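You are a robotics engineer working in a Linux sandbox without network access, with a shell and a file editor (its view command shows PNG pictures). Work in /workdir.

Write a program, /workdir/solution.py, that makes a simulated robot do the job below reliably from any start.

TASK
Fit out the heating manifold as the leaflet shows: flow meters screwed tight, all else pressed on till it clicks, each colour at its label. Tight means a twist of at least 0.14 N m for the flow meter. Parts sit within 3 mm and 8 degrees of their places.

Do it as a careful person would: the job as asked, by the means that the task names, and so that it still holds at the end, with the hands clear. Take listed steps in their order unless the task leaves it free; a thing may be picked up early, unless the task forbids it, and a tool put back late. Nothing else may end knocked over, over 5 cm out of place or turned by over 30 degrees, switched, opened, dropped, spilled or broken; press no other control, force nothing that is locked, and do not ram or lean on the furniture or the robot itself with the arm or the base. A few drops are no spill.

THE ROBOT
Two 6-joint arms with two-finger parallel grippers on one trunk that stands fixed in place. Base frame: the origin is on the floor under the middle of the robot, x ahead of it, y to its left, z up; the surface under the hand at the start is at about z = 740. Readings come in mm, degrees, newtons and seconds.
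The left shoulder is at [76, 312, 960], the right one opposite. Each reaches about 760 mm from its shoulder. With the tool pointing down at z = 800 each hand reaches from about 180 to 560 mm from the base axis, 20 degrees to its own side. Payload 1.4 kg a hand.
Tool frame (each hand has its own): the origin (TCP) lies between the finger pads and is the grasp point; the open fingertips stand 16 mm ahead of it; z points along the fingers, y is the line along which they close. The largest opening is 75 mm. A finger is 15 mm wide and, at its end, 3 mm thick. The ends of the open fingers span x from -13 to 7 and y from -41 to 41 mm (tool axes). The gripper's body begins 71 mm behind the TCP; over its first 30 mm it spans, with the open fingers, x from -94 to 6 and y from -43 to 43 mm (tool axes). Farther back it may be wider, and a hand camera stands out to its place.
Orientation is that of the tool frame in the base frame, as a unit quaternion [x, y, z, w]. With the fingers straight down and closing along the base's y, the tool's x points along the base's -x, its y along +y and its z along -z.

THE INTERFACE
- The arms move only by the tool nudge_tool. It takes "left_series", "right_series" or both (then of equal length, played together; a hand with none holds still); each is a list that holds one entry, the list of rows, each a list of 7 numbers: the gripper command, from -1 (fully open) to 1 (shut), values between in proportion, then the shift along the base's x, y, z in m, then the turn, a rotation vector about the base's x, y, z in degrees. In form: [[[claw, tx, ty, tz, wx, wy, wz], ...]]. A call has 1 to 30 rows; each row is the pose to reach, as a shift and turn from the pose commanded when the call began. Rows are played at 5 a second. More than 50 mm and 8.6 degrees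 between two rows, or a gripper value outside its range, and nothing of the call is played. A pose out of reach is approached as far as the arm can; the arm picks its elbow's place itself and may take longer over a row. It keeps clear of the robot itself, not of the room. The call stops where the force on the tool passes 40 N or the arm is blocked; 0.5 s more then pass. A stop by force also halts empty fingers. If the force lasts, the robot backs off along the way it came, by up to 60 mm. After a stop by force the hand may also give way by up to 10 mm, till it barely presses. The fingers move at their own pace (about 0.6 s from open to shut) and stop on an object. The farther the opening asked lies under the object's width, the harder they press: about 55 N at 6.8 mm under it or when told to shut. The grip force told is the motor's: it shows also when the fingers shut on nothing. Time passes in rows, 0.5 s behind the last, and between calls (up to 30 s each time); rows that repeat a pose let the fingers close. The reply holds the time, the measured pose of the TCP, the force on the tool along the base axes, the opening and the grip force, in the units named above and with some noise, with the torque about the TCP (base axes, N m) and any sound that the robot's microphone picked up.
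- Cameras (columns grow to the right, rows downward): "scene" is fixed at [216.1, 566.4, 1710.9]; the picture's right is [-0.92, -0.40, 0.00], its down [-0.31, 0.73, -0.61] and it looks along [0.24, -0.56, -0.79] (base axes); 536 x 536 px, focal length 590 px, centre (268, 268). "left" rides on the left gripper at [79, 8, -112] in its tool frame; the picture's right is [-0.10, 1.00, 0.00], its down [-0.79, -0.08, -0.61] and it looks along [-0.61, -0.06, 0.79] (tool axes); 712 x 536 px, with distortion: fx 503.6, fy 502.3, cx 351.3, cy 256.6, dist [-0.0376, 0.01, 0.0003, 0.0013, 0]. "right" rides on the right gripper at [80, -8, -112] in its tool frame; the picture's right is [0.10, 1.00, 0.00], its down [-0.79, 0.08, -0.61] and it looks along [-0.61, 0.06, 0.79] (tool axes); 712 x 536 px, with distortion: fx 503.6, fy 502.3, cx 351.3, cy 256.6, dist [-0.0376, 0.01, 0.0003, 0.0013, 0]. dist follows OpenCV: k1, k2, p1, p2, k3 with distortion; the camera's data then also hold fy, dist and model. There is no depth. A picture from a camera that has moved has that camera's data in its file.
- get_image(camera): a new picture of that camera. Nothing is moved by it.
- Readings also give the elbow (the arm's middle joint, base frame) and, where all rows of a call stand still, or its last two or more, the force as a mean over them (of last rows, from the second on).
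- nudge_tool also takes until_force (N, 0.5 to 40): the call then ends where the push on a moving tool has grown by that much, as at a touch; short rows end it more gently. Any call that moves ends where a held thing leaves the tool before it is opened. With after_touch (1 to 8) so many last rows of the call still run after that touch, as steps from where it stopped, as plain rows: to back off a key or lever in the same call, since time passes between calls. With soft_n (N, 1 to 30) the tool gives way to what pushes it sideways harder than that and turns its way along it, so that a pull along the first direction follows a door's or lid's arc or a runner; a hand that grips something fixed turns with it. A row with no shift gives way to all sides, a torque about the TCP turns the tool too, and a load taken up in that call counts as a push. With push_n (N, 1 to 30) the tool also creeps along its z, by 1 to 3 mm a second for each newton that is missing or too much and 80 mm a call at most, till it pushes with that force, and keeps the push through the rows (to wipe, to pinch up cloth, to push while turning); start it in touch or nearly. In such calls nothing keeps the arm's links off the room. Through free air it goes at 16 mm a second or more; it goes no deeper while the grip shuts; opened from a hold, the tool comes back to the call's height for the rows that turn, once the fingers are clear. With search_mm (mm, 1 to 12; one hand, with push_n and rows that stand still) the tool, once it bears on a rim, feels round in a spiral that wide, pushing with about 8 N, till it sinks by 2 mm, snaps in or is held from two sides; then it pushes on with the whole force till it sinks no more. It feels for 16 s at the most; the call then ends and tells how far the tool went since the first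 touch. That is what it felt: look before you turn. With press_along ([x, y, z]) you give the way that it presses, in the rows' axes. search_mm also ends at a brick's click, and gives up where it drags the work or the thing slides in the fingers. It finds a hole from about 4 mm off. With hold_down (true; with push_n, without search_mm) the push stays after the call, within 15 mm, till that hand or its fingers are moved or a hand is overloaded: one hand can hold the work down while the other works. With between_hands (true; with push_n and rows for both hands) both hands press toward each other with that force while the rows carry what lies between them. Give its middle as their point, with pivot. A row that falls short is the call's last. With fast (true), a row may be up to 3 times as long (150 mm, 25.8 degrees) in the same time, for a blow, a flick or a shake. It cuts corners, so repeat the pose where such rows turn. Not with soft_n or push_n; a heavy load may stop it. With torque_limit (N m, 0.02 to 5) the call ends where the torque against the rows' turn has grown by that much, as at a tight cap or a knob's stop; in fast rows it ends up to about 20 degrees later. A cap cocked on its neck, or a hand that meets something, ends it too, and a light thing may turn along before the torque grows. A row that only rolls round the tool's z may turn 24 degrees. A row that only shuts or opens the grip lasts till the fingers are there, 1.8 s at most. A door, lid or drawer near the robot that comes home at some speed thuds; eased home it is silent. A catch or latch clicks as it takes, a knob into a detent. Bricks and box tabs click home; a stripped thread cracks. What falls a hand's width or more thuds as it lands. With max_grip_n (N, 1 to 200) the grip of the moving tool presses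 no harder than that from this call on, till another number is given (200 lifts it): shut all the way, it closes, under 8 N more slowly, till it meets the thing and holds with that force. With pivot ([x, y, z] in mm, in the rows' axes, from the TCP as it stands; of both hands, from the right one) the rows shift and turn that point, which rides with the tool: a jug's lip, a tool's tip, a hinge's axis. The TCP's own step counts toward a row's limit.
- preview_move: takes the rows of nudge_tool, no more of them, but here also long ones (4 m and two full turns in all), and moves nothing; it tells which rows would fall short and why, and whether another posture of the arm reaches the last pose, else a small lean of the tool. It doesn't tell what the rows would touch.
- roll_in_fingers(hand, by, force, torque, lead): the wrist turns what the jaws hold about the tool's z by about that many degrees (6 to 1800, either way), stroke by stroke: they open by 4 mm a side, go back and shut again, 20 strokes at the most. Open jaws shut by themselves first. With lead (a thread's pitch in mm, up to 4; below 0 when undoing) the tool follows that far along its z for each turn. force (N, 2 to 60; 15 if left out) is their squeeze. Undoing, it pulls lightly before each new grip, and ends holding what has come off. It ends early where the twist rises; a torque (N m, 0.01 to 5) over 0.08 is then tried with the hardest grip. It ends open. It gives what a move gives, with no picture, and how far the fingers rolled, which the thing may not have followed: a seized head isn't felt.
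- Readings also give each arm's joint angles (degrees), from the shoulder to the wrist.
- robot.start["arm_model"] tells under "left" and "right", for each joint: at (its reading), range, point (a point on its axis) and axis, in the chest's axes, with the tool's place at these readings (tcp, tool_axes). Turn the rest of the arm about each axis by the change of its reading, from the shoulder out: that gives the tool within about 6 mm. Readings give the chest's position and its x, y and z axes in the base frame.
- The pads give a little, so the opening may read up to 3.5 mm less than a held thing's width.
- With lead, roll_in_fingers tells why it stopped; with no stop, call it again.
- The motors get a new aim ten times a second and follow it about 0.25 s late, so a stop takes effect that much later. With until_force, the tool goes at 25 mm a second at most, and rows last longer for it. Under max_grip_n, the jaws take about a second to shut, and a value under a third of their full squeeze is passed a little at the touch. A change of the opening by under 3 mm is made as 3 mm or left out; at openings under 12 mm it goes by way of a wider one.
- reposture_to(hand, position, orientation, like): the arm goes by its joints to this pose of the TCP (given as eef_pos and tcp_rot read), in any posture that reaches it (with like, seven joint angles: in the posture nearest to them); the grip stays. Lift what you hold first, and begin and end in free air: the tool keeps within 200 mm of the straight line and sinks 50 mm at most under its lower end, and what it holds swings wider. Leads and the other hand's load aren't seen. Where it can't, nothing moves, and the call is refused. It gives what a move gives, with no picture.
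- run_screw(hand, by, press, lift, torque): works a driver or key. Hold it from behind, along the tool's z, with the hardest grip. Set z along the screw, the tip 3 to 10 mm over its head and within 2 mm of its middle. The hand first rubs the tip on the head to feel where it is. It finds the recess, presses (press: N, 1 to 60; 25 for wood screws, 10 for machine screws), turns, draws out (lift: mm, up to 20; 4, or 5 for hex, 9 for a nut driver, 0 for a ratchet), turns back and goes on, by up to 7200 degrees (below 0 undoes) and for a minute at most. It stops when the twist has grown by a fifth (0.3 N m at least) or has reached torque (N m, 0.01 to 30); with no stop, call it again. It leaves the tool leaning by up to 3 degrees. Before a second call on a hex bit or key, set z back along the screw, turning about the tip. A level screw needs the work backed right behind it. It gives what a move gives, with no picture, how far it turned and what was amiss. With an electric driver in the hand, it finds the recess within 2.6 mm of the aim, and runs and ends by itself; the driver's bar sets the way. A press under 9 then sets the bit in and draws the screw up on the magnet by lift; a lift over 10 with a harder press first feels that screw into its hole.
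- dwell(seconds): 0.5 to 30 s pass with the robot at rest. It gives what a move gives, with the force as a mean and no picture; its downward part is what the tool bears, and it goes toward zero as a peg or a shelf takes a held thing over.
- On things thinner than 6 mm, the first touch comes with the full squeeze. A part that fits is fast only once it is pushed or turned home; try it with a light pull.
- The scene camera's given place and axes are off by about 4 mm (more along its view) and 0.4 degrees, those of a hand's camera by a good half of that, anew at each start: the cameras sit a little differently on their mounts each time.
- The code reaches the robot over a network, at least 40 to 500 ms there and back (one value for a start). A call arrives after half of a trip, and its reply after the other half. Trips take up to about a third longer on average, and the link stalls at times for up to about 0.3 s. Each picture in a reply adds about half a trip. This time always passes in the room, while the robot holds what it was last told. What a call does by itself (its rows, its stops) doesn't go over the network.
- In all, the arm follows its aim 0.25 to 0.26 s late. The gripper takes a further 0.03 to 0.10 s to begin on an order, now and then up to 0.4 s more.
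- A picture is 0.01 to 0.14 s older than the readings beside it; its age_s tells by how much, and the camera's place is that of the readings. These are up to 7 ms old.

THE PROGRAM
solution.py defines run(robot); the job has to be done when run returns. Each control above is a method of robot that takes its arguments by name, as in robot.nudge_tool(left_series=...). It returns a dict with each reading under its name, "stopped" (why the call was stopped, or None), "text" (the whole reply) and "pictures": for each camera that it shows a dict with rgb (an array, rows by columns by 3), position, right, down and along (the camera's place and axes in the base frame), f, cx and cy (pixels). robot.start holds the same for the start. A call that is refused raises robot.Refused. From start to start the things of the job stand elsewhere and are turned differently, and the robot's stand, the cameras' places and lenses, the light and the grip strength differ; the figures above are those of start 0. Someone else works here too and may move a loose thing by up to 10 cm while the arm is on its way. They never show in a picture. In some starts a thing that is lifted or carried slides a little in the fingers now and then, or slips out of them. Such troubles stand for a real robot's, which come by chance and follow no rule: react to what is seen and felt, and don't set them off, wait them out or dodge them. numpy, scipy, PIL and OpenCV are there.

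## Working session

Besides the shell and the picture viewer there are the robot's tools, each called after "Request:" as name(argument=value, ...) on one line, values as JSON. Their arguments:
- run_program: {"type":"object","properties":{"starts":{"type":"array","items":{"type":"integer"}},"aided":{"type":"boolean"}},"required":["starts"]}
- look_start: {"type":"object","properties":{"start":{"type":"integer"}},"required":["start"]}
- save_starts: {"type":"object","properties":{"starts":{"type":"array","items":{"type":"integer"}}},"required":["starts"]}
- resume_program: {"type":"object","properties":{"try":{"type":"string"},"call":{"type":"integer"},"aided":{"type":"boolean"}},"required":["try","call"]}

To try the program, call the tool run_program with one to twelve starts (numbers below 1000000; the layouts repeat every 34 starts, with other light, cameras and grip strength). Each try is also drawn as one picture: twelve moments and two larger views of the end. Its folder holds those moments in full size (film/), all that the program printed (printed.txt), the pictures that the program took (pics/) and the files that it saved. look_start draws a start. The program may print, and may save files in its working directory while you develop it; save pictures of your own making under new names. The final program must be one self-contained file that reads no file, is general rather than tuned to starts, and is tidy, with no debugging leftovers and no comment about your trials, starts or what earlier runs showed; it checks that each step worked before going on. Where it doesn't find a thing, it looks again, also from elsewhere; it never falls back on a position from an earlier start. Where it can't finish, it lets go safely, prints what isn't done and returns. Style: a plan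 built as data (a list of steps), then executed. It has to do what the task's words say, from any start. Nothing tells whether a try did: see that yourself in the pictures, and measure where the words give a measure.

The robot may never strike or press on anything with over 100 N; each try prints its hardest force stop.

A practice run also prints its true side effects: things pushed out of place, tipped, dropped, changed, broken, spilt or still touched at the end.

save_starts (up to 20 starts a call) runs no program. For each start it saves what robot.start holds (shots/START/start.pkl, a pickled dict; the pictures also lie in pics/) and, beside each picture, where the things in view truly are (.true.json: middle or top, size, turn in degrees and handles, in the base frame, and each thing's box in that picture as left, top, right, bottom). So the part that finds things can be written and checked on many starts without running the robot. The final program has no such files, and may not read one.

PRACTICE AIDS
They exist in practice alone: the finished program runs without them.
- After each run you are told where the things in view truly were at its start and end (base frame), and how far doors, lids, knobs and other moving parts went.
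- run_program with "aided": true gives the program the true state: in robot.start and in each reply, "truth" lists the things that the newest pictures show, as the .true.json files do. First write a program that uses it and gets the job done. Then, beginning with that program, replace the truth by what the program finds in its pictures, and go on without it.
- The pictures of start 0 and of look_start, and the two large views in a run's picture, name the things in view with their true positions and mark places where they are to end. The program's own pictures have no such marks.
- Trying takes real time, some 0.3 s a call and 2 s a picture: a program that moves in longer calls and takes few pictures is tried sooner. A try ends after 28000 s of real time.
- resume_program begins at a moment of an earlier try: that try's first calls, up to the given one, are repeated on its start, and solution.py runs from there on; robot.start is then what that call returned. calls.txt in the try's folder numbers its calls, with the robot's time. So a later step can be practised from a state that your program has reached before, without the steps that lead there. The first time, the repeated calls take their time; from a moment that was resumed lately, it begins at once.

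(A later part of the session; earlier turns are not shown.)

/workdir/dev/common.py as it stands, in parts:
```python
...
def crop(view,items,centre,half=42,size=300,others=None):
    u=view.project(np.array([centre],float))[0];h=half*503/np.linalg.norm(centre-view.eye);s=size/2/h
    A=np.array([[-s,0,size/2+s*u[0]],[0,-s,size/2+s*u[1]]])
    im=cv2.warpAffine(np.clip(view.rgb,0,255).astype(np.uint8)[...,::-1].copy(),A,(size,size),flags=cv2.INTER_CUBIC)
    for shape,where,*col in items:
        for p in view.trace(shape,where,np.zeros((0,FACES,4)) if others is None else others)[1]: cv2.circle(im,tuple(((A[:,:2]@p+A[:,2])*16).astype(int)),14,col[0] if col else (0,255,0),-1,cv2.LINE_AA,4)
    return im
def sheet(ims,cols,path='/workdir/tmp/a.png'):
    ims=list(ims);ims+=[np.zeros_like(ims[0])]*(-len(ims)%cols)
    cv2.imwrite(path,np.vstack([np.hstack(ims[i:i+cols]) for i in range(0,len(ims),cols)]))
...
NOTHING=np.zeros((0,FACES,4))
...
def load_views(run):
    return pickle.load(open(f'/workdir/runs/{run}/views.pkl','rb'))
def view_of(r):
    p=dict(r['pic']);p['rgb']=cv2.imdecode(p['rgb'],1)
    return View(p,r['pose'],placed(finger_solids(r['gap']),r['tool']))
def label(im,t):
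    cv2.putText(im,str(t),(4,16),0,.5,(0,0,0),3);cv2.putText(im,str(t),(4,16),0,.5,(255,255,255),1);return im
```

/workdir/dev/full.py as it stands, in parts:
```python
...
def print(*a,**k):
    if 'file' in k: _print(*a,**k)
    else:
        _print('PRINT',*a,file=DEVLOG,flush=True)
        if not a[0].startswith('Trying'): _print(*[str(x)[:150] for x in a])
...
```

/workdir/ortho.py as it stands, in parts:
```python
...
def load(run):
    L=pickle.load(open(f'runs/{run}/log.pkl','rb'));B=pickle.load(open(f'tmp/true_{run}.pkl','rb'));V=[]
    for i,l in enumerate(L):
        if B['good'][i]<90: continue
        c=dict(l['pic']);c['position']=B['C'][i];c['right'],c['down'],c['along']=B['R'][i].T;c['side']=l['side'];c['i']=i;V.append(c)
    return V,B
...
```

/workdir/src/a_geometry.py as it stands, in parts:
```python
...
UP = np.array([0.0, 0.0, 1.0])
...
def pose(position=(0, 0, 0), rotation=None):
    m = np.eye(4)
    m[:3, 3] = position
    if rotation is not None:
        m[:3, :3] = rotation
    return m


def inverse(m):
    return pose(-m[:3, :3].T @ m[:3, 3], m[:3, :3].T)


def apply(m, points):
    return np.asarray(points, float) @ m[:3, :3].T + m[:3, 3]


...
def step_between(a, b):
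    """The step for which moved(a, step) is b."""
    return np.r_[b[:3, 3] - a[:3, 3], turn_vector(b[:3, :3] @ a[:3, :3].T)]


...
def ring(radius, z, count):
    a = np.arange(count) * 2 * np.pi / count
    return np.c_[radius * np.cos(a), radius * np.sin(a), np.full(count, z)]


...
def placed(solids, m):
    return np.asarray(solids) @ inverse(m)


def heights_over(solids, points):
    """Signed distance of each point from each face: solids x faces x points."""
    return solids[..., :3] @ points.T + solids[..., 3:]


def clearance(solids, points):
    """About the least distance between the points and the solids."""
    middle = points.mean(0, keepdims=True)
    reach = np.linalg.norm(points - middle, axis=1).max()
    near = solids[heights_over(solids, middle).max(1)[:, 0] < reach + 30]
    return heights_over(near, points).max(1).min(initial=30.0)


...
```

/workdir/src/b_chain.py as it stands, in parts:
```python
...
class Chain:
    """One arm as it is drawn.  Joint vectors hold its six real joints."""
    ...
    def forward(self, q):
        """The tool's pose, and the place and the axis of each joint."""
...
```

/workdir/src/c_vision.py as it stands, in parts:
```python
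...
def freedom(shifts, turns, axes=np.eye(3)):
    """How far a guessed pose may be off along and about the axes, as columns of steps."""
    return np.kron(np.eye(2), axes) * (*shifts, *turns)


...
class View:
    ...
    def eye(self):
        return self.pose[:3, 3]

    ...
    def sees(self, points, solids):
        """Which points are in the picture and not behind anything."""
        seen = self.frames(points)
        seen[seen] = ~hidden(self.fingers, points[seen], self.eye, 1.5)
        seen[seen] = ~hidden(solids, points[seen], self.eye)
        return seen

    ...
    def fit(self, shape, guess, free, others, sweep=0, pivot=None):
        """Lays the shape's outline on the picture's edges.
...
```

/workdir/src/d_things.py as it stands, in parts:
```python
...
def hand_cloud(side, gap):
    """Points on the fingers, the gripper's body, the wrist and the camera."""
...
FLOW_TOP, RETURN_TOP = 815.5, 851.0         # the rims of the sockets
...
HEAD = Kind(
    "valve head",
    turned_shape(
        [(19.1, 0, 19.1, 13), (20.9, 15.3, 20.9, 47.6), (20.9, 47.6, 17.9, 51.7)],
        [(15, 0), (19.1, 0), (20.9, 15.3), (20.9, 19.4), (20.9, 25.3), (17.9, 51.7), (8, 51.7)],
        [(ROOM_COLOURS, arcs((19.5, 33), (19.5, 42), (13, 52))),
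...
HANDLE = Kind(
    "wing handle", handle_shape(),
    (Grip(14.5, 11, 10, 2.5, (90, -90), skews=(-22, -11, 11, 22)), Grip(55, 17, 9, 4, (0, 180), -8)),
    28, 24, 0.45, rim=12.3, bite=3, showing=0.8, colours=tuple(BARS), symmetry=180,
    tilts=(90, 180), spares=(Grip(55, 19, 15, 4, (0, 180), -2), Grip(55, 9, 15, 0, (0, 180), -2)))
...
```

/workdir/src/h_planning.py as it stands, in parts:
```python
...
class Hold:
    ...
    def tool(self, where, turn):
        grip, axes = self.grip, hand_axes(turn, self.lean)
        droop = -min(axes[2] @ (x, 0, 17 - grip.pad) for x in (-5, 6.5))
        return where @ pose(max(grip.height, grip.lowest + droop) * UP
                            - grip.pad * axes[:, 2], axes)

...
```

View /workdir/runs/025_start54/film.png

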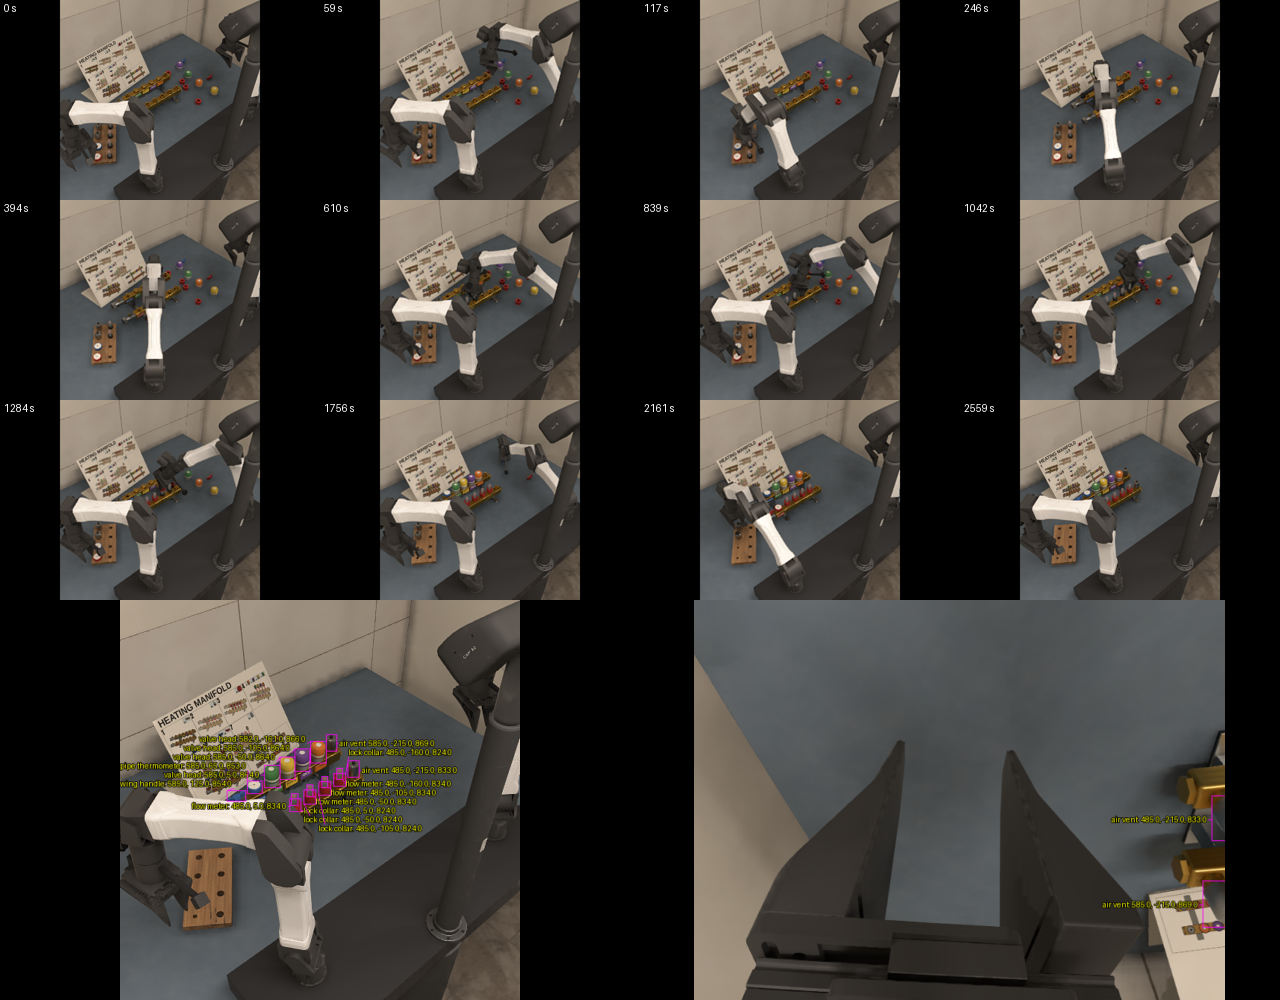

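```bash
cd /workdir/dev; cat > t22.py <<'E'
from common import *
V=load_views('025_start54');g=pose((50,-82.5,RETURN_TOP-13));ims=[]
for i,r in enumerate(V):
    if r['call']<644: continue
    v=view_of(r)
    if not v.sees(apply(g,ring(15,50,6)),NOTHING).all(): continue
    m=r.get('manifold');m=np.eye(4) if m is None else m
    f=v.fit(HEAD.shape,m@g,freedom((3,3,2),(4,4,0)),NOTHING,8)
    print(i,r['call'],r['side'][0],step_between(m@g,f.pose).round(1),round(f.support,2),end=' | ')
    ims.append(label(crop(v,[(HEAD.shape,m@g,(255,0,255))],apply(g,25*UP),70,187),f'{i} {r["call"]}'))
sheet(ims[-16:],8)
E
python t22.py | tail -c 1800
```

```text
136 896 r [-0.50 -0.10  2.70  2.10 -5.50  0.00] 0.74 | 137 898 r [-0.80 -0.10  2.80  2.20 -5.40  0.00] 0.72 | 141 926 l [ 0.60 -0.10  2.60  2.20 -4.70 -0.00] 0.68 | 142 928 l [ 0.40 -0.00  2.90  2.20 -5.50 -0.00] 0.58 | 146 951 l [ 0.20  0.10  2.70  2.30 -4.90 -0.00] 0.59 | 149 970 l [ 1.60  1.20  2.40  2.20 -4.70  0.00] 0.69 | 152 994 l [ 0.10  0.00  2.50  2.10 -4.40  0.00] 0.73 | 
```

View /workdir/tmp/a.png

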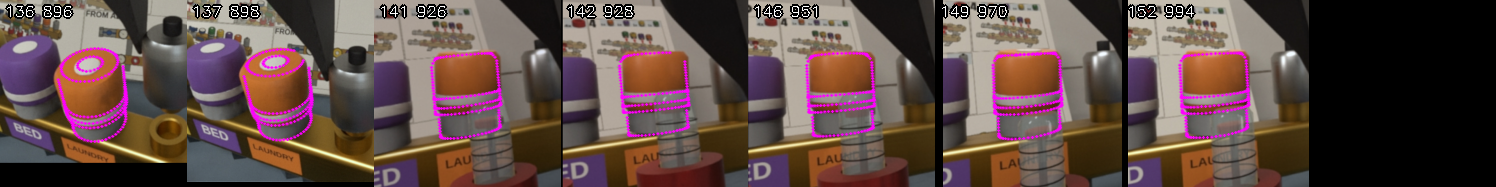

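```bash
cd /workdir/dev; cat > pl.py <<'E'
from common import *
run,a,b=sys.argv[1],int(sys.argv[2]),int(sys.argv[3]);P=pickle.load(open(f'/workdir/runs/{run}/plays.pkl','rb'))
np.set_printoptions(precision=1)
for p in P:
    if a<=p['call']<=b:
        c=Chain(p['side']);T=c.tool(p['links']);print(p['call'],p['side'][0],p['who'][:6],len(p['aims']),'tool',T[:3,3]-(534.6,-77.3,0),'q-aim',p['q']-p['aims'][-1],'F',np.array(p['F']).round(),(p['stop'] or '')[:30])
E
python pl.py 025_start54 618 622; python pl.py 025_start54 641 650; grep -n "" ../runs/025_start54/dev.txt | sed -n '/^[0-9]*:\[64[0-9]\]/p' | cut -c1-190 | tail -8; grep -n ">>" ../runs/025_start54/dev.txt | sed -n '/\[6[4-9]\|\[[78]/p' | cut -c1-100
```

```text
618 r lower 7 tool [ 52.3 -39.8 893.1] q-aim [-0.2 -2.2 -0.1  0.6  0.3  0.4] F [-2.0 -0.0  3.0] 
619 r push 12 tool [ 51.8 -39.4 883.3] q-aim [-0.0  0.5  0.1  0.8 -0.1 -0.1] F [-2.0 -0.0  2.0] 
620 r relax 2 tool [ 51.6 -38.7 883.4] q-aim [0.1 0.3 0.3 0.8 0.3 0.1] F [-1.0 -1.0 -0.0] 
621 r set_fi 2 tool [ 53.8 -38.7 884.7] q-aim [0.0 0.3 0.3 0.3 0.3 0.0] F [1.0 0.0 1.0] 
622 r follow 10 tool [ 32.4 -62.1 929.3] q-aim [ 0.4  2.0 -1.1 -0.7  0.5  0.6] F [3.0 1.0 0.0] 
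641 r settle 17 tool [ 53.2 -93.1 902.8] q-aim [-0.1  1.6 -0.0  0.8  0.2  0.3] F [ 1.0  0.0 -2.0] 
642 r lower 7 tool [ 52.6 -93.8 893.9] q-aim [-0.1 -2.3 -0.1  0.8  0.3  0.3] F [-3.0 -1.0  3.0] 
643 r push 12 tool [ 52.5 -94.3 884.3] q-aim [-0.1  0.7 -0.7  1.4 -0.0 -0.4] F [-3.0 -0.0  1.0] 
644 r relax 2 tool [ 52.5 -94.0 884.4] q-aim [ 0.0  0.4 -0.1  0.8  0.2 -0.0] F [-0.0 -0.0  0.0] 
645 r set_fi 2 tool [ 52.6 -94.2 884.4] q-aim [ 0.0  0.4 -0.1  0.8  0.2 -0.0] F [-0.0 -0.0 -1.0] 
646 r follow 10 tool [  34.6 -114.5  932.9] q-aim [ 0.3  1.7 -0.9 -1.0  0.6  0.6] F [3.0 0.0 0.0] 
647 r follow 17 tool [-266.9 -391.2 1000.2] q-aim [ 0.3  1.0 -0.5 -1.0 -0.5 -0.6] F [ 2.0 -0.0  1.0] 
648 l follow 15 tool [-110.4  476.6  817.1] q-aim [-0.1 -1.3 -0.6  0.9  1.0  0.6] F [-0.0  0.0  1.0] 
650 l follow 7 tool [-96.1 454.8 794.2] q-aim [-0.4 -1.2 -0.4  0.5  0.9 -0.5] F [0.0 1.0 1.0] 
259:[643] landed [-0.1 -0.6 -3.4 -0.0  0.5  0.3] F [-3.1 -1.3  2.8] T [-3  6 -1] gap 40.2 grip 57.6 t 1593.0
260:[643] DEV 
261:[644]    >> heard: snap
262:[644] pushed 25 [ 0.0 -1.1  0.0  0.0  0.2  0.3] F [-3.1 -0.4  1.3] T [-12 -22 -12] gap 40.2 grip 58.2 t 1596.9 None
263:[644] DEV 
264:[647] DEV 
265:[647] DONE press on the orange valve head at circuit 4
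266:[647] CARRY press on the blue thermometer at the return bar blue thermometer [-89.0 430.0 748.0] t0 l g40/20 lean 42 -56>-22 w -13.8 to [ 50.0 142.5] t0
261:[644]    >> heard: snap
277:[669]    >> heard: snap / stopped in row 8 (left hand): the force on the tool passed its limit a
293:[694]    >> heard: snap
323:[746]    >> heard: snap
370:[837]    >> stopped in row 8 (left hand): the arm was blocked (hand on something outside); the c
377:[847]    >> stopped in row 9 (left hand): the arm was blocked; the commanded pose is now the mea
379:[848]    >> stopped in row 8 (left hand): the arm was blocked; the commanded pose is now the mea
385:[854]    >> heard: snap
```

```bash
cd /workdir/dev; cat > t23.py <<'E'
from common import *
def bases(run):
    V=load_views(run);P=pickle.load(open(f'/workdir/runs/{run}/plays.pkl','rb'));B={}
    for r in V:
        p=[p for p in P if p['call']<r['call'] and p['side']==r['side']]
        if p: B[r['side']]=r['tool']@inverse(Chain(r['side']).tool(p[-1]['links']))
    return V,P,B
if __name__=='__main__':
  V,P,B=bases('025_start54');S=placed(HEAD.shape.solids,pose((50,-82.5,RETURN_TOP-13)))
  for p in P:
    if 645<=p['call']<=896 and p['who']=='follow':
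        c=Chain(p['side']);tr=np.array([p['links0'],*p['path']]);tr=np.vstack([np.linspace(a,b,4) for a,b in zip(tr,tr[1:])]);cl=np.vstack([hand_cloud(p['side'],56),ring(25,35,8)[:8*p['held']]])
        d=[clearance(S,apply(B[p['side']]@c.tool(q),cl)) for q in tr]
        fa=min(heights_over(S,apply(B[p['side']],np.linspace(*c.forward(q)[1][2:4],10))).max(1).min() for q in tr)
        if min(d)<29 or fa<70: print(p['call'],p['side'],p['held'],round(min(d)),round(fa),(B[p['side']]@c.tool(tr[np.argmin(d)]))[:3,3].round())
E
python t23.py; ls ../runs/025_start54/film; python - <<'E'
import cv2,numpy as np,glob
F=sorted(glob.glob('/workdir/runs/025_start54/film/*'))
ims=[cv2.imread(f) for f in F if cv2.imread(f).shape[0]==536 and cv2.imread(f).shape[1]==536][-4:]
cv2.imwrite('/workdir/tmp/a.png',np.hstack([cv2.resize(i[175:235,235:295],None,fx=5,fy=5,interpolation=cv2.INTER_CUBIC) for i in ims]))
E
```

```text
646 right False 3 226 [ 44.00 -92.00 897.00]
710 right True 2 171 [ 55.00 -86.00 934.00]
894 right True 14 249 [  49.00 -139.00  930.00]
896 right True 5 250 [  49.00 -141.00  911.00]
00_0s.png
01_59s.png
02_117s.png
03_246s.png
04_394s.png
05_610s.png
06_839s.png
07_1042s.png
08_1284s.png
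09_1756s.png
10_2161s.png
11_2559s.pngTraceback (most recent call last):
  File "<stdin>", line 4, in <module>
    return _nx.concatenate(arrs, 1, dtype=dtype, casting=casting)
           ~~~~~~~~~~~~~~~^^^^^^^^^^^^^^^^^^^^^^^^^^^^^^^^^^^^^^^
ValueError: need at least one array to concatenate
```

View /workdir/tmp/a.png

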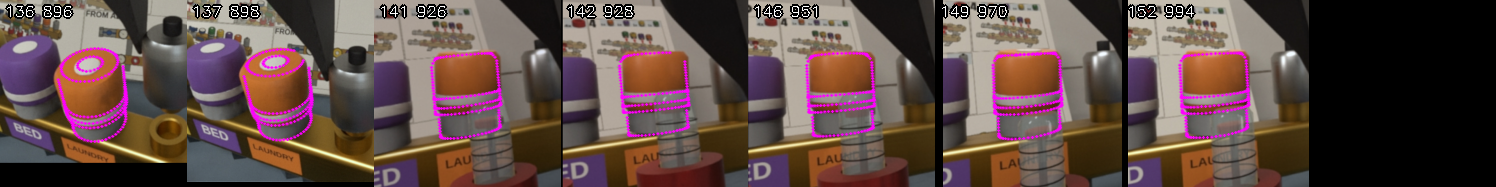

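```bash
cd /workdir/dev; cat > t24.py <<'E'
from t23 import *
V,P,B=bases('025_start54');S=placed(HEAD.shape.solids,pose((50,-82.5,RETURN_TOP-13)))
r=[r for r in V if r['call']<=710][-1];print(r['held'][0],r['gap'])
for p in P:
    if p['call']==710:
        c=Chain(p['side']);cl=np.vstack([hand_cloud(p['side'],round(r['gap'])),apply(r['held'][1],HANDLE.cloud)])
        for q in p['path']:
            T=B['right']@c.tool(q);print(T[:3,3].round(),round(apply(T,cl)[:,2].min()),round(clearance(S,apply(T,cl))),end=' | ')
E
python t23.py >/dev/null; python t24.py;  python - <<'E'
import cv2,numpy as np,glob
F=sorted(glob.glob('/workdir/runs/025_start54/film/*'))
ims=[cv2.imread(f) for f in F][-3:];h=ims[0].shape[0];print(ims[0].shape)
c=(int(h*.494),int(h*.365));r=int(h*.045)
cv2.imwrite('/workdir/tmp/b.png',np.hstack([cv2.resize(i[c[1]-r:c[1]+r,c[0]-r:c[0]+r],(300,300),interpolation=cv2.INTER_CUBIC) for i in ims]))
E
sed -n '705,712p' ../runs/025_start54/calls.txt
```

```text
wing handle 14.0
[ 155.00 -406.00  796.00] 777 30 | [ 155.00 -406.00  812.00] 793 30 | [ 148.00 -404.00  826.00] 807 30 | [ 148.00 -404.00  842.00] 823 30 | [ 150.00 -371.00  853.00] 834 30 | [ 150.00 -338.00  863.00] 844 30 | [ 147.00 -306.00  873.00] 855 30 | [ 142.00 -274.00  883.00] 864 30 | [ 135.00 -243.00  892.00] 873 30 | [ 125.00 -212.00  901.00] 882 30 | [ 113.00 -183.00  909.00] 890 30 | [ 100.00 -154.00  917.00] 898 30 | [  84.00 -127.00  924.00] 905 25 | [  67.00 -102.00  930.00] 911 22 | [ 49.00 -78.00 936.00] 917 27 | [ 29.00 -56.00 941.00] 922 30 | [  7.00 -35.00 945.00] 927 30 | [-15.00 -16.00 949.00] 930 30 | [-39.00   1.00 952.00] 933 30 | [-63.00  16.00 955.00] 936 30 | [-88.00  29.00 956.00] 937 30 | [-113.00   41.00  957.00] 938 30 | [-139.00   50.00  957.00] 938 30 | [-165.00   58.00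  956.00] 937 30 | [-190.00   64.00  955.00] 936 30 | [-190.00   64.00  939.00] 920 30 | [-190.00   64.00  923.00] 904 30 | [-190.00   64.00  907.00] 888 30 | [-190.00   64.00  891.00] 872 30 | [-190.00   64.00  875.00] 856 30 | [-190.00   64.00  859.00] 840 30 | [-190.00   64.00  843.00] 824 30 | [-190.00   64.00  827.00] 808 30 | [-190.00   64.00  811.00] 792 30 | [-190.00   64.00  795.00] 776 30 | [-190.00   64.00  779.00] 760 30 | (400, 640, 3)
705 1746.3 s nudge_tool
706 1750.4 s nudge_tool
707 1754.5 s nudge_tool
708 1755.9 s nudge_tool
709 1758.2 s nudge_tool
710 1758.4 s get_image
711 1765.4 s nudge_tool
712 1768.1 s nudge_tool
```

View /workdir/tmp/b.png

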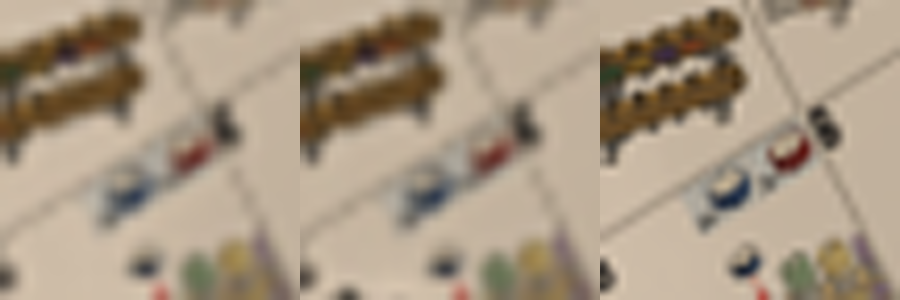

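```bash
cd /workdir && wc -l src/*.py && cat mk.sh && cat src/k_plan.py && cat src/j_fitter.py
```

```text
  177 src/a_geometry.py
   79 src/b_chain.py
  278 src/c_vision.py
  217 src/d_things.py
   75 src/e_calibration.py
  255 src/f_scene.py
  227 src/g_arm.py
  299 src/h_planning.py
  134 src/i_worker.py
  277 src/j_fitter.py
   59 src/k_plan.py
 2077 total
#!/bin/bash
cd /workdir
if [ $# -eq 0 ]; then cat src/*.py | grep -v '^ *say(' > solution.py; else cat src/*.py "${@/#/dev/}" > solution.py; fi
python -c "
import ast;ast.parse(open('solution.py').read())"; python -m pyflakes solution.py 2>/dev/null | grep -i undefined


# ---------------------------------------------------------------- the plan

@dataclass
class Step:
    """One part to be fitted."""
    kind: Kind
    colour: str
    seat: np.ndarray
    fastening: str
    place: str
    part: Part = None       # once one is in that place

    def __str__(self):
        name = f"{self.colour} {self.kind.name}".strip()
        return f"{self.fastening} the {name} at {self.place}"

    @property
    def done(self):
        return self.part is not None and self.part.state == "fast"


def make_plan(rooms):
    """The leaflet's steps in its order, for these colours of the room labels."""
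    circuits = [(y, f"circuit {n}") for n, y in enumerate(CIRCUITS, 1)]
    bars = [(colour, *BARS[colour], f"the {name} bar")
            for colour, name in (("blue", "return"), ("red", "flow"))]
    return (
        [Step(METER, "", pose((FLOW_X, y, FLOW_TOP - 11.5)), "screw in", place)
         for y, place in circuits]
        + [Step(COLLAR, "", pose((FLOW_X, y, FLOW_TOP - 2.5)), "press on", place)
           for y, place in circuits]
        + [Step(HEAD, colour, pose((RETURN_X, y, RETURN_TOP - 13)), "press on", place)
           for colour, (y, place) in zip(rooms, circuits)]
        + [Step(GAUGE, colour, pose((x, GAUGE_Y, top - 11.5)), "press on", place)
           for colour, x, top, place in bars]
        + [Step(HANDLE, colour, pose((x, STEM_Y, top - 9.3)), "press on", place)
           for colour, x, top, place in bars]
        + [Step(VENT, "", pose((x, VENT_Y, top - 11.5)), "press on", place)
           for _, x, top, place in bars])


def run(robot):
    fitter, plan = Fitter(robot), []
    try:
        fitter.survey()
        plan = make_plan(fitter.scene.rooms)
        wanted = Counter((step.kind, step.colour) for step in plan)
        for sort, count in wanted.items():
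            fitter.find(*sort, count)
        for step in plan:
            fitter.carry_out(step, wanted[step.kind, step.colour])
            wanted[step.kind, step.colour] -= 1
    except (Trouble, robot.Refused) as trouble:
        print(f"Stopped: {trouble}.")
    fitter.withdraw()
    undone = [str(step) for step in plan if not step.done] if plan else ["the whole job"]
    print(f"Not done: {'; '.join(undone)}." if undone else "The manifold is fitted out.")


# ------------------------------------------------------------------ fitting

class Fitter(Lookout):
    """Carries out the steps of the plan."""

    FORCES = (25, 31, 37)   # for a part to click, tried in turn
    PITCH = 1.6             # of a flow meter's thread
    TIGHT = 0.27            # the leaflet's twist, and the wrist's friction on top
    # Where to try for a socket, ahead of and beside its seen place.
    PECKS = [(0, 0), (0, 0), (1.5, 0), (-1.5, 0), (3, 0), (-3, 0), (0, 1.3), (0, -1.3),
             (2, 1.3), (-2, -1.3), (2, -1.3), (-2, 1.3)]

    def __init__(self, robot):
        super().__init__(robot)
        self.carry = None       # the one that is under way
        self.stance = None      # the end of it that the hand is working at
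        self.shunned = []       # the tool poses at which there was trouble
        self.last_seen = None   # where the part in hand, or next to be, was last

    def carry_out(self, step, wanted):
        """Does one step; wanted parts of its sort should still be loose."""
        self.shunned, self.last_seen = [], None
        for _ in range(8):
            try:
                self.recover()
                if step.part is None:
                    self.mount(step, wanted)
                if step.part.state == "seated":
                    self.tighten(step)
                return
            except Trouble as trouble:
                print(f"Trying to {step}: {trouble}.")
                say("TROUBLE", step, trouble)
                if self.stance:
                    self.shunned.append(self.stance.tool)
                    self.stance = None
        raise Trouble(f"gave up trying to {step}")

    def recover(self):
        """Gets both hands empty and off the things."""
        for arm in self.arms:
            if arm.held and not arm.grips(arm.grip.width):
                self.scene.parts.remove(arm.held)
                self.last_seen, arm.held, self.shunned = arm.tool[:3, 3], None, []
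                arm.set_fingers(arm.grip.width + PICK_PLAY)
            if arm.held:
                self.put_aside(arm)

    def mount(self, step, wanted):
        """Brings a part to the step's seat, by way of the table if need be."""
        for _ in range(8):
            if self.last_seen is not None and np.linalg.norm(self.last_seen - step.seat[:3, 3]) < 90:
                self.look_into(step)
            parts = self.find(step.kind, step.colour, wanted, self.last_seen)
            if not parts:
                raise Trouble("no such part is to be found")
            self.carry = carry = self.choose(parts, step.seat)
            say("CARRY", step, show(carry))
            arm = self.pick(carry)
            if carry.place.where is not step.seat:
                self.set_down(arm, carry.place.where)
                continue
            self.release(arm, self.insert(arm, step))
            step.part, carry.part.pose, self.stance = carry.part, step.seat, None
            return
        raise Trouble("no hand can bring the part to its place")

    def look_into(self, step):
        """Takes stock of a part that has been left loose in the step's socket."""
        kind, arm = step.kind, self.nearer_arm(step.seat[1, 3])
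        self.last_seen = step.seat[:3, 3] + (-140, 0, 0)
        view = self.look_at(arm, step.seat[:3, 3], 0, 14, 230)
        if view:
            self.register(arm, view)
            others = self.scene.solids(*self.scene.loose(kind, step.colour))
            seen = [self.scene.examine(view, kind, raised(step.seat, high), others, known=True)
                    for high in (0, kind.bite, kind.rim)]
            seen = [part for part in seen if part and part.colour == step.colour]
            self.scene.parts += sorted(seen, key=lambda part: part.clearness)[-1:]

    def choose(self, parts, seat):
        """The next carry: of the easiest of the parts, or of one in its way."""
        def planner(part, *ignored):
            return Planner(self.arms, part, self.scene.obstacles(part, *ignored), self.shunned)

        parts = [p for p in parts if p.tilt == 0] or parts[:1]
        carry = next_carry([planner(part) for part in parts], seat)
        if carry is None or carry.worth < -32:
            loose = [p for p in self.scene.parts if p.state == "loose"]
            wished = next_carry([planner(part, *loose) for part in parts], seat,
                                carry.worth + 6 if carry else -np.inf)
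            if wished:
                blocker = min((p for p in loose if p is not wished.part),
                              key=lambda p: wished.pick.room_beside(p))
                carry = planner(blocker).to_table(blocker.tilt, None, -np.inf) or carry
        if carry is None:
            raise Trouble("no hand can get at the part")
        return carry

    def pick(self, carry):
        """Takes the part up, looking again on the way in; tells with which arm."""
        part, stance, hold = carry.part, carry.pick, carry.pick.hold
        arm = hold.arm
        arm.opening, arm.grip = min(hold.grip.width + PICK_PLAY, WIDEST), hold.grip
        self.stance, self.last_seen = stance, part.middle
        self.travel(arm, stance.before(60))
        for back in (25, 0):
            view = arm.look()
            seen = self.scene.examine(view, part.kind, part.pose, self.scene.solids(part), known=True)
            say("pick", len(VIEWS) - 1, part, seen and step_between(part.pose, seen.pose), seen and seen.clearness, note(view, part.kind, seen))
            if seen and seen.colour == part.colour:
                turned = np.linalg.norm(step_between(part.pose, seen.pose)[3:])
                part.pose = seen.pose
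                stance = Stance(hold, part.pose, stance.turn, stance.obstacles)
                if turned > 20 or stance.worth == -np.inf:
                    raise Trouble("the part has to be taken in another way")
            elif back:
                self.scene.parts.remove(part)
                self.scene.take_stock(view)
                self.stance = None
                raise Trouble("the part is not where it was")
            arm.slide(raised(stance.before(back), 4), 8)
        arm.close_in(hold.point, apply(stance.tool, hold.point), 1.5)
        say("at", step_between(arm.tool, stance.tool), ft(arm))
        if np.linalg.norm(apply(arm.tool, hold.point) - apply(stance.tool, hold.point)) > 7:
            arm.slide(stance.before(60))
            self.confirm(part)
            raise Trouble("the hand does not get down to the part")
        arm.set_fingers(0, max_grip_n=hold.grip.force)
        say("shut", step_between(arm.tool, stance.tool), ft(arm))
        if not arm.grips(hold.grip.width):
            arm.set_fingers(hold.grip.width + PICK_PLAY)
            arm.slide(stance.before(60))
            raise Trouble("the fingers missed the part")
        arm.held, part.state = part, "held"
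        arm.in_hand = inverse(arm.tool) @ part.pose @ upright(
            (0, 0, 0), stance.turn - carry.place.turn)
        arm.in_hand[1, 3] = 0
        arm.slide(stance.lifted(35), 8)
        self.inspect(arm, arm.look())
        self.stance = carry.place
        return arm

    def set_down(self, arm, where):
        """Puts the held part on the table."""
        self.travel(arm, arm.tool_for(raised(where, 20)))
        self.inspect(arm, arm.look())
        arm.slide(arm.tool_for(raised(where, 5)), 5)
        off = (arm.part_pose - where)[:3, 3] * (1, 1, 0)
        arm.lower(arm.in_hand[:3, 3], where[:3, 3] + off - 7 * UP)
        say("down", rel(arm, where), ft(arm))
        arm.held.state = "loose"
        self.release(arm, shifted(where, (arm.part_pose - where)[:3, 3] * (1, 1, 0)))

    def put_aside(self, arm):
        """Puts the held part on a free spot, upright if the hold allows it."""
        kind, place, obstacles = arm.held.kind, self.carry.place, self.scene.obstacles()
        for tilt, spot in itertools.product((0, *kind.tilts), free_spots(obstacles)):
            stances = [Stance(place.hold, upright(spot, yaw) @ kind.resting(tilt),
                              place.turn, obstacles, 0) for yaw in range(0, 360, 15)]
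            best = max(stances, key=lambda stance: stance.promise)
            if best.promise > -20 and best.worth > -22:
                return self.set_down(arm, best.where)
        raise Trouble("there is nowhere to put the part down")

    def sight(self, arm, seat):
        """Where the seat is, by a picture that also shows the held part."""
        view = arm.look()
        manifold = self.register(arm, view)
        if arm.held:
            self.inspect(arm, view)
        return seat if manifold is None else manifold @ seat

    def insert(self, arm, step):
        """Gets the held part into its socket, and presses it home if it clicks."""
        kind, part = step.kind, arm.held
        self.travel(arm, arm.tool_for(raised(step.seat, kind.rim + 30)))
        seat = self.sight(arm, step.seat)
        for peck in self.PECKS:
            arm.slide(arm.tool_for(raised(seat, kind.rim + 8)), 5)
            seat = self.sight(arm, step.seat)
            foot = arm.in_hand[:3, 3]
            mouth = seat[:3, 3] + spin(2, heading(arm.tool)) @ (*peck, kind.rim)
            arm.settle(foot, mouth, 0.8)
            say("over", rel(arm, raised(seat, kind.rim)), ft(arm))
            arm.lower(foot, mouth - 12 * UP)
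            depth = mouth[2] - arm.part_pose[2, 3]
            say("landed", rel(arm, raised(seat, kind.rim)), ft(arm))
            say("DEV", devlook(self, arm, step))
            if not arm.grips(arm.grip.width):
                raise Trouble("the part has left the fingers")
            if depth > (2.5 if kind in (METER, COLLAR) else 1.0):
                if step.fastening == "screw in":
                    part.state = "seated"
                    return raised(seat, kind.bite)
                if self.press(arm, seat):
                    say("DEV", devlook(self, arm, step))
                    part.state = "fast"
                    return seat
        arm.slide(arm.tool_for(raised(seat, kind.rim + 30)), 5)
        raise Trouble("the part does not go home")

    def press(self, arm, seat):
        """Pushes harder and harder till the part clicks."""
        kind = arm.held.kind
        if kind.rim > 20:
            arm.slide(arm.tool_for(raised(seat, kind.bite)), 4)
            say("slid", rel(arm, seat), ft(arm))
        if arm.part_pose[2, 3] - seat[2, 3] > kind.bite + 8:
            return False
        for force in self.FORCES:
            stopped = arm.push(arm.tool_for(seat), arm.in_hand[:3, 3], force)
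            say("pushed", force, rel(arm, seat), ft(arm), stopped)
            if "snap" in arm.sounds or "click" in arm.sounds:
                return True
        return False

    def release(self, arm, where):
        """Lets the held part go where it stands, and backs off."""
        part = arm.held
        arm.relax()
        arm.held, part.pose = None, where
        arm.set_fingers(arm.grip.width + PLACE_PLAY + 2)
        arm.slide(backed(arm.tool, 55), 7)
        say("DEV", devlook(self, arm, None, part))

    def tighten(self, step):
        """Screws a flow meter in, stroke by stroke.  The fingers squeeze so
        lightly that they slip on it before its thread can strip."""
        part = step.part
        hold, yaws = best_turning(self.arms, step.seat, self.scene.obstacles(part))
        say("TURN", hold.arm.side, hold.lean, len(yaws), yaws[:1])
        if len(yaws) < 5:
            raise Trouble("no hand has room to turn the meter")
        arm, wide = hold.arm, hold.grip.width + 12
        arm.opening = wide
        self.travel(arm, backed(hold.tool(step.seat, yaws[0]), 50))
        seat = self.sight(arm, step.seat)

        def tool(yaw):
            return hold.tool(raised(seat, max(0, METER.bite - part.turned * self.PITCH / 360)), yaw)

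        arm.slide(tool(yaws[0]), 8)
        while part.state != "fast" and part.turned < 2600:
            arm.close_in(hold.point, apply(tool(yaws[0]), hold.point), 2)
            arm.set_fingers(0, max_grip_n=17 + max(0, part.turned - 1200) / 100)
            arm.play([arm.aim] * 2)
            if not arm.grips(hold.grip.width):
                break
            done = 0
            while part.state != "fast" and done < len(yaws) - 1:
                piece = yaws[done + 1:done + (30 if part.turned < 750 else 7)]
                path = [arm.links_for(tool(yaw)) for yaw in piece]
                twist = arm.twist(path, hold.point)
                done, part.turned = done + len(piece), part.turned + 6 * len(piece)
                say("turn", part.turned, twist, step_between(tool(piece[-1]), arm.tool), ft(arm))
                if twist > self.TIGHT:
                    part.state = "fast"
            arm.relax()
            arm.set_fingers(wide)
            if part.state != "fast":
                arm.follow([arm.links_for(tool(yaw)) for yaw in yaws[done - 1::-1]])
        arm.set_fingers(wide)
        arm.slide(backed(arm.tool, 55), 7)
        say("DEV", devlook(self, arm, step, part))
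        if part.state != "fast":
            raise Trouble("the meter does not get tight")

    def withdraw(self):
        """Leaves both hands empty, open and clear of the work."""
        with suppress(Trouble, self.left.robot.Refused):
            self.recover()
        for arm in self.arms * 2:
            with suppress(Trouble, arm.robot.Refused):
                self.park(arm)
```

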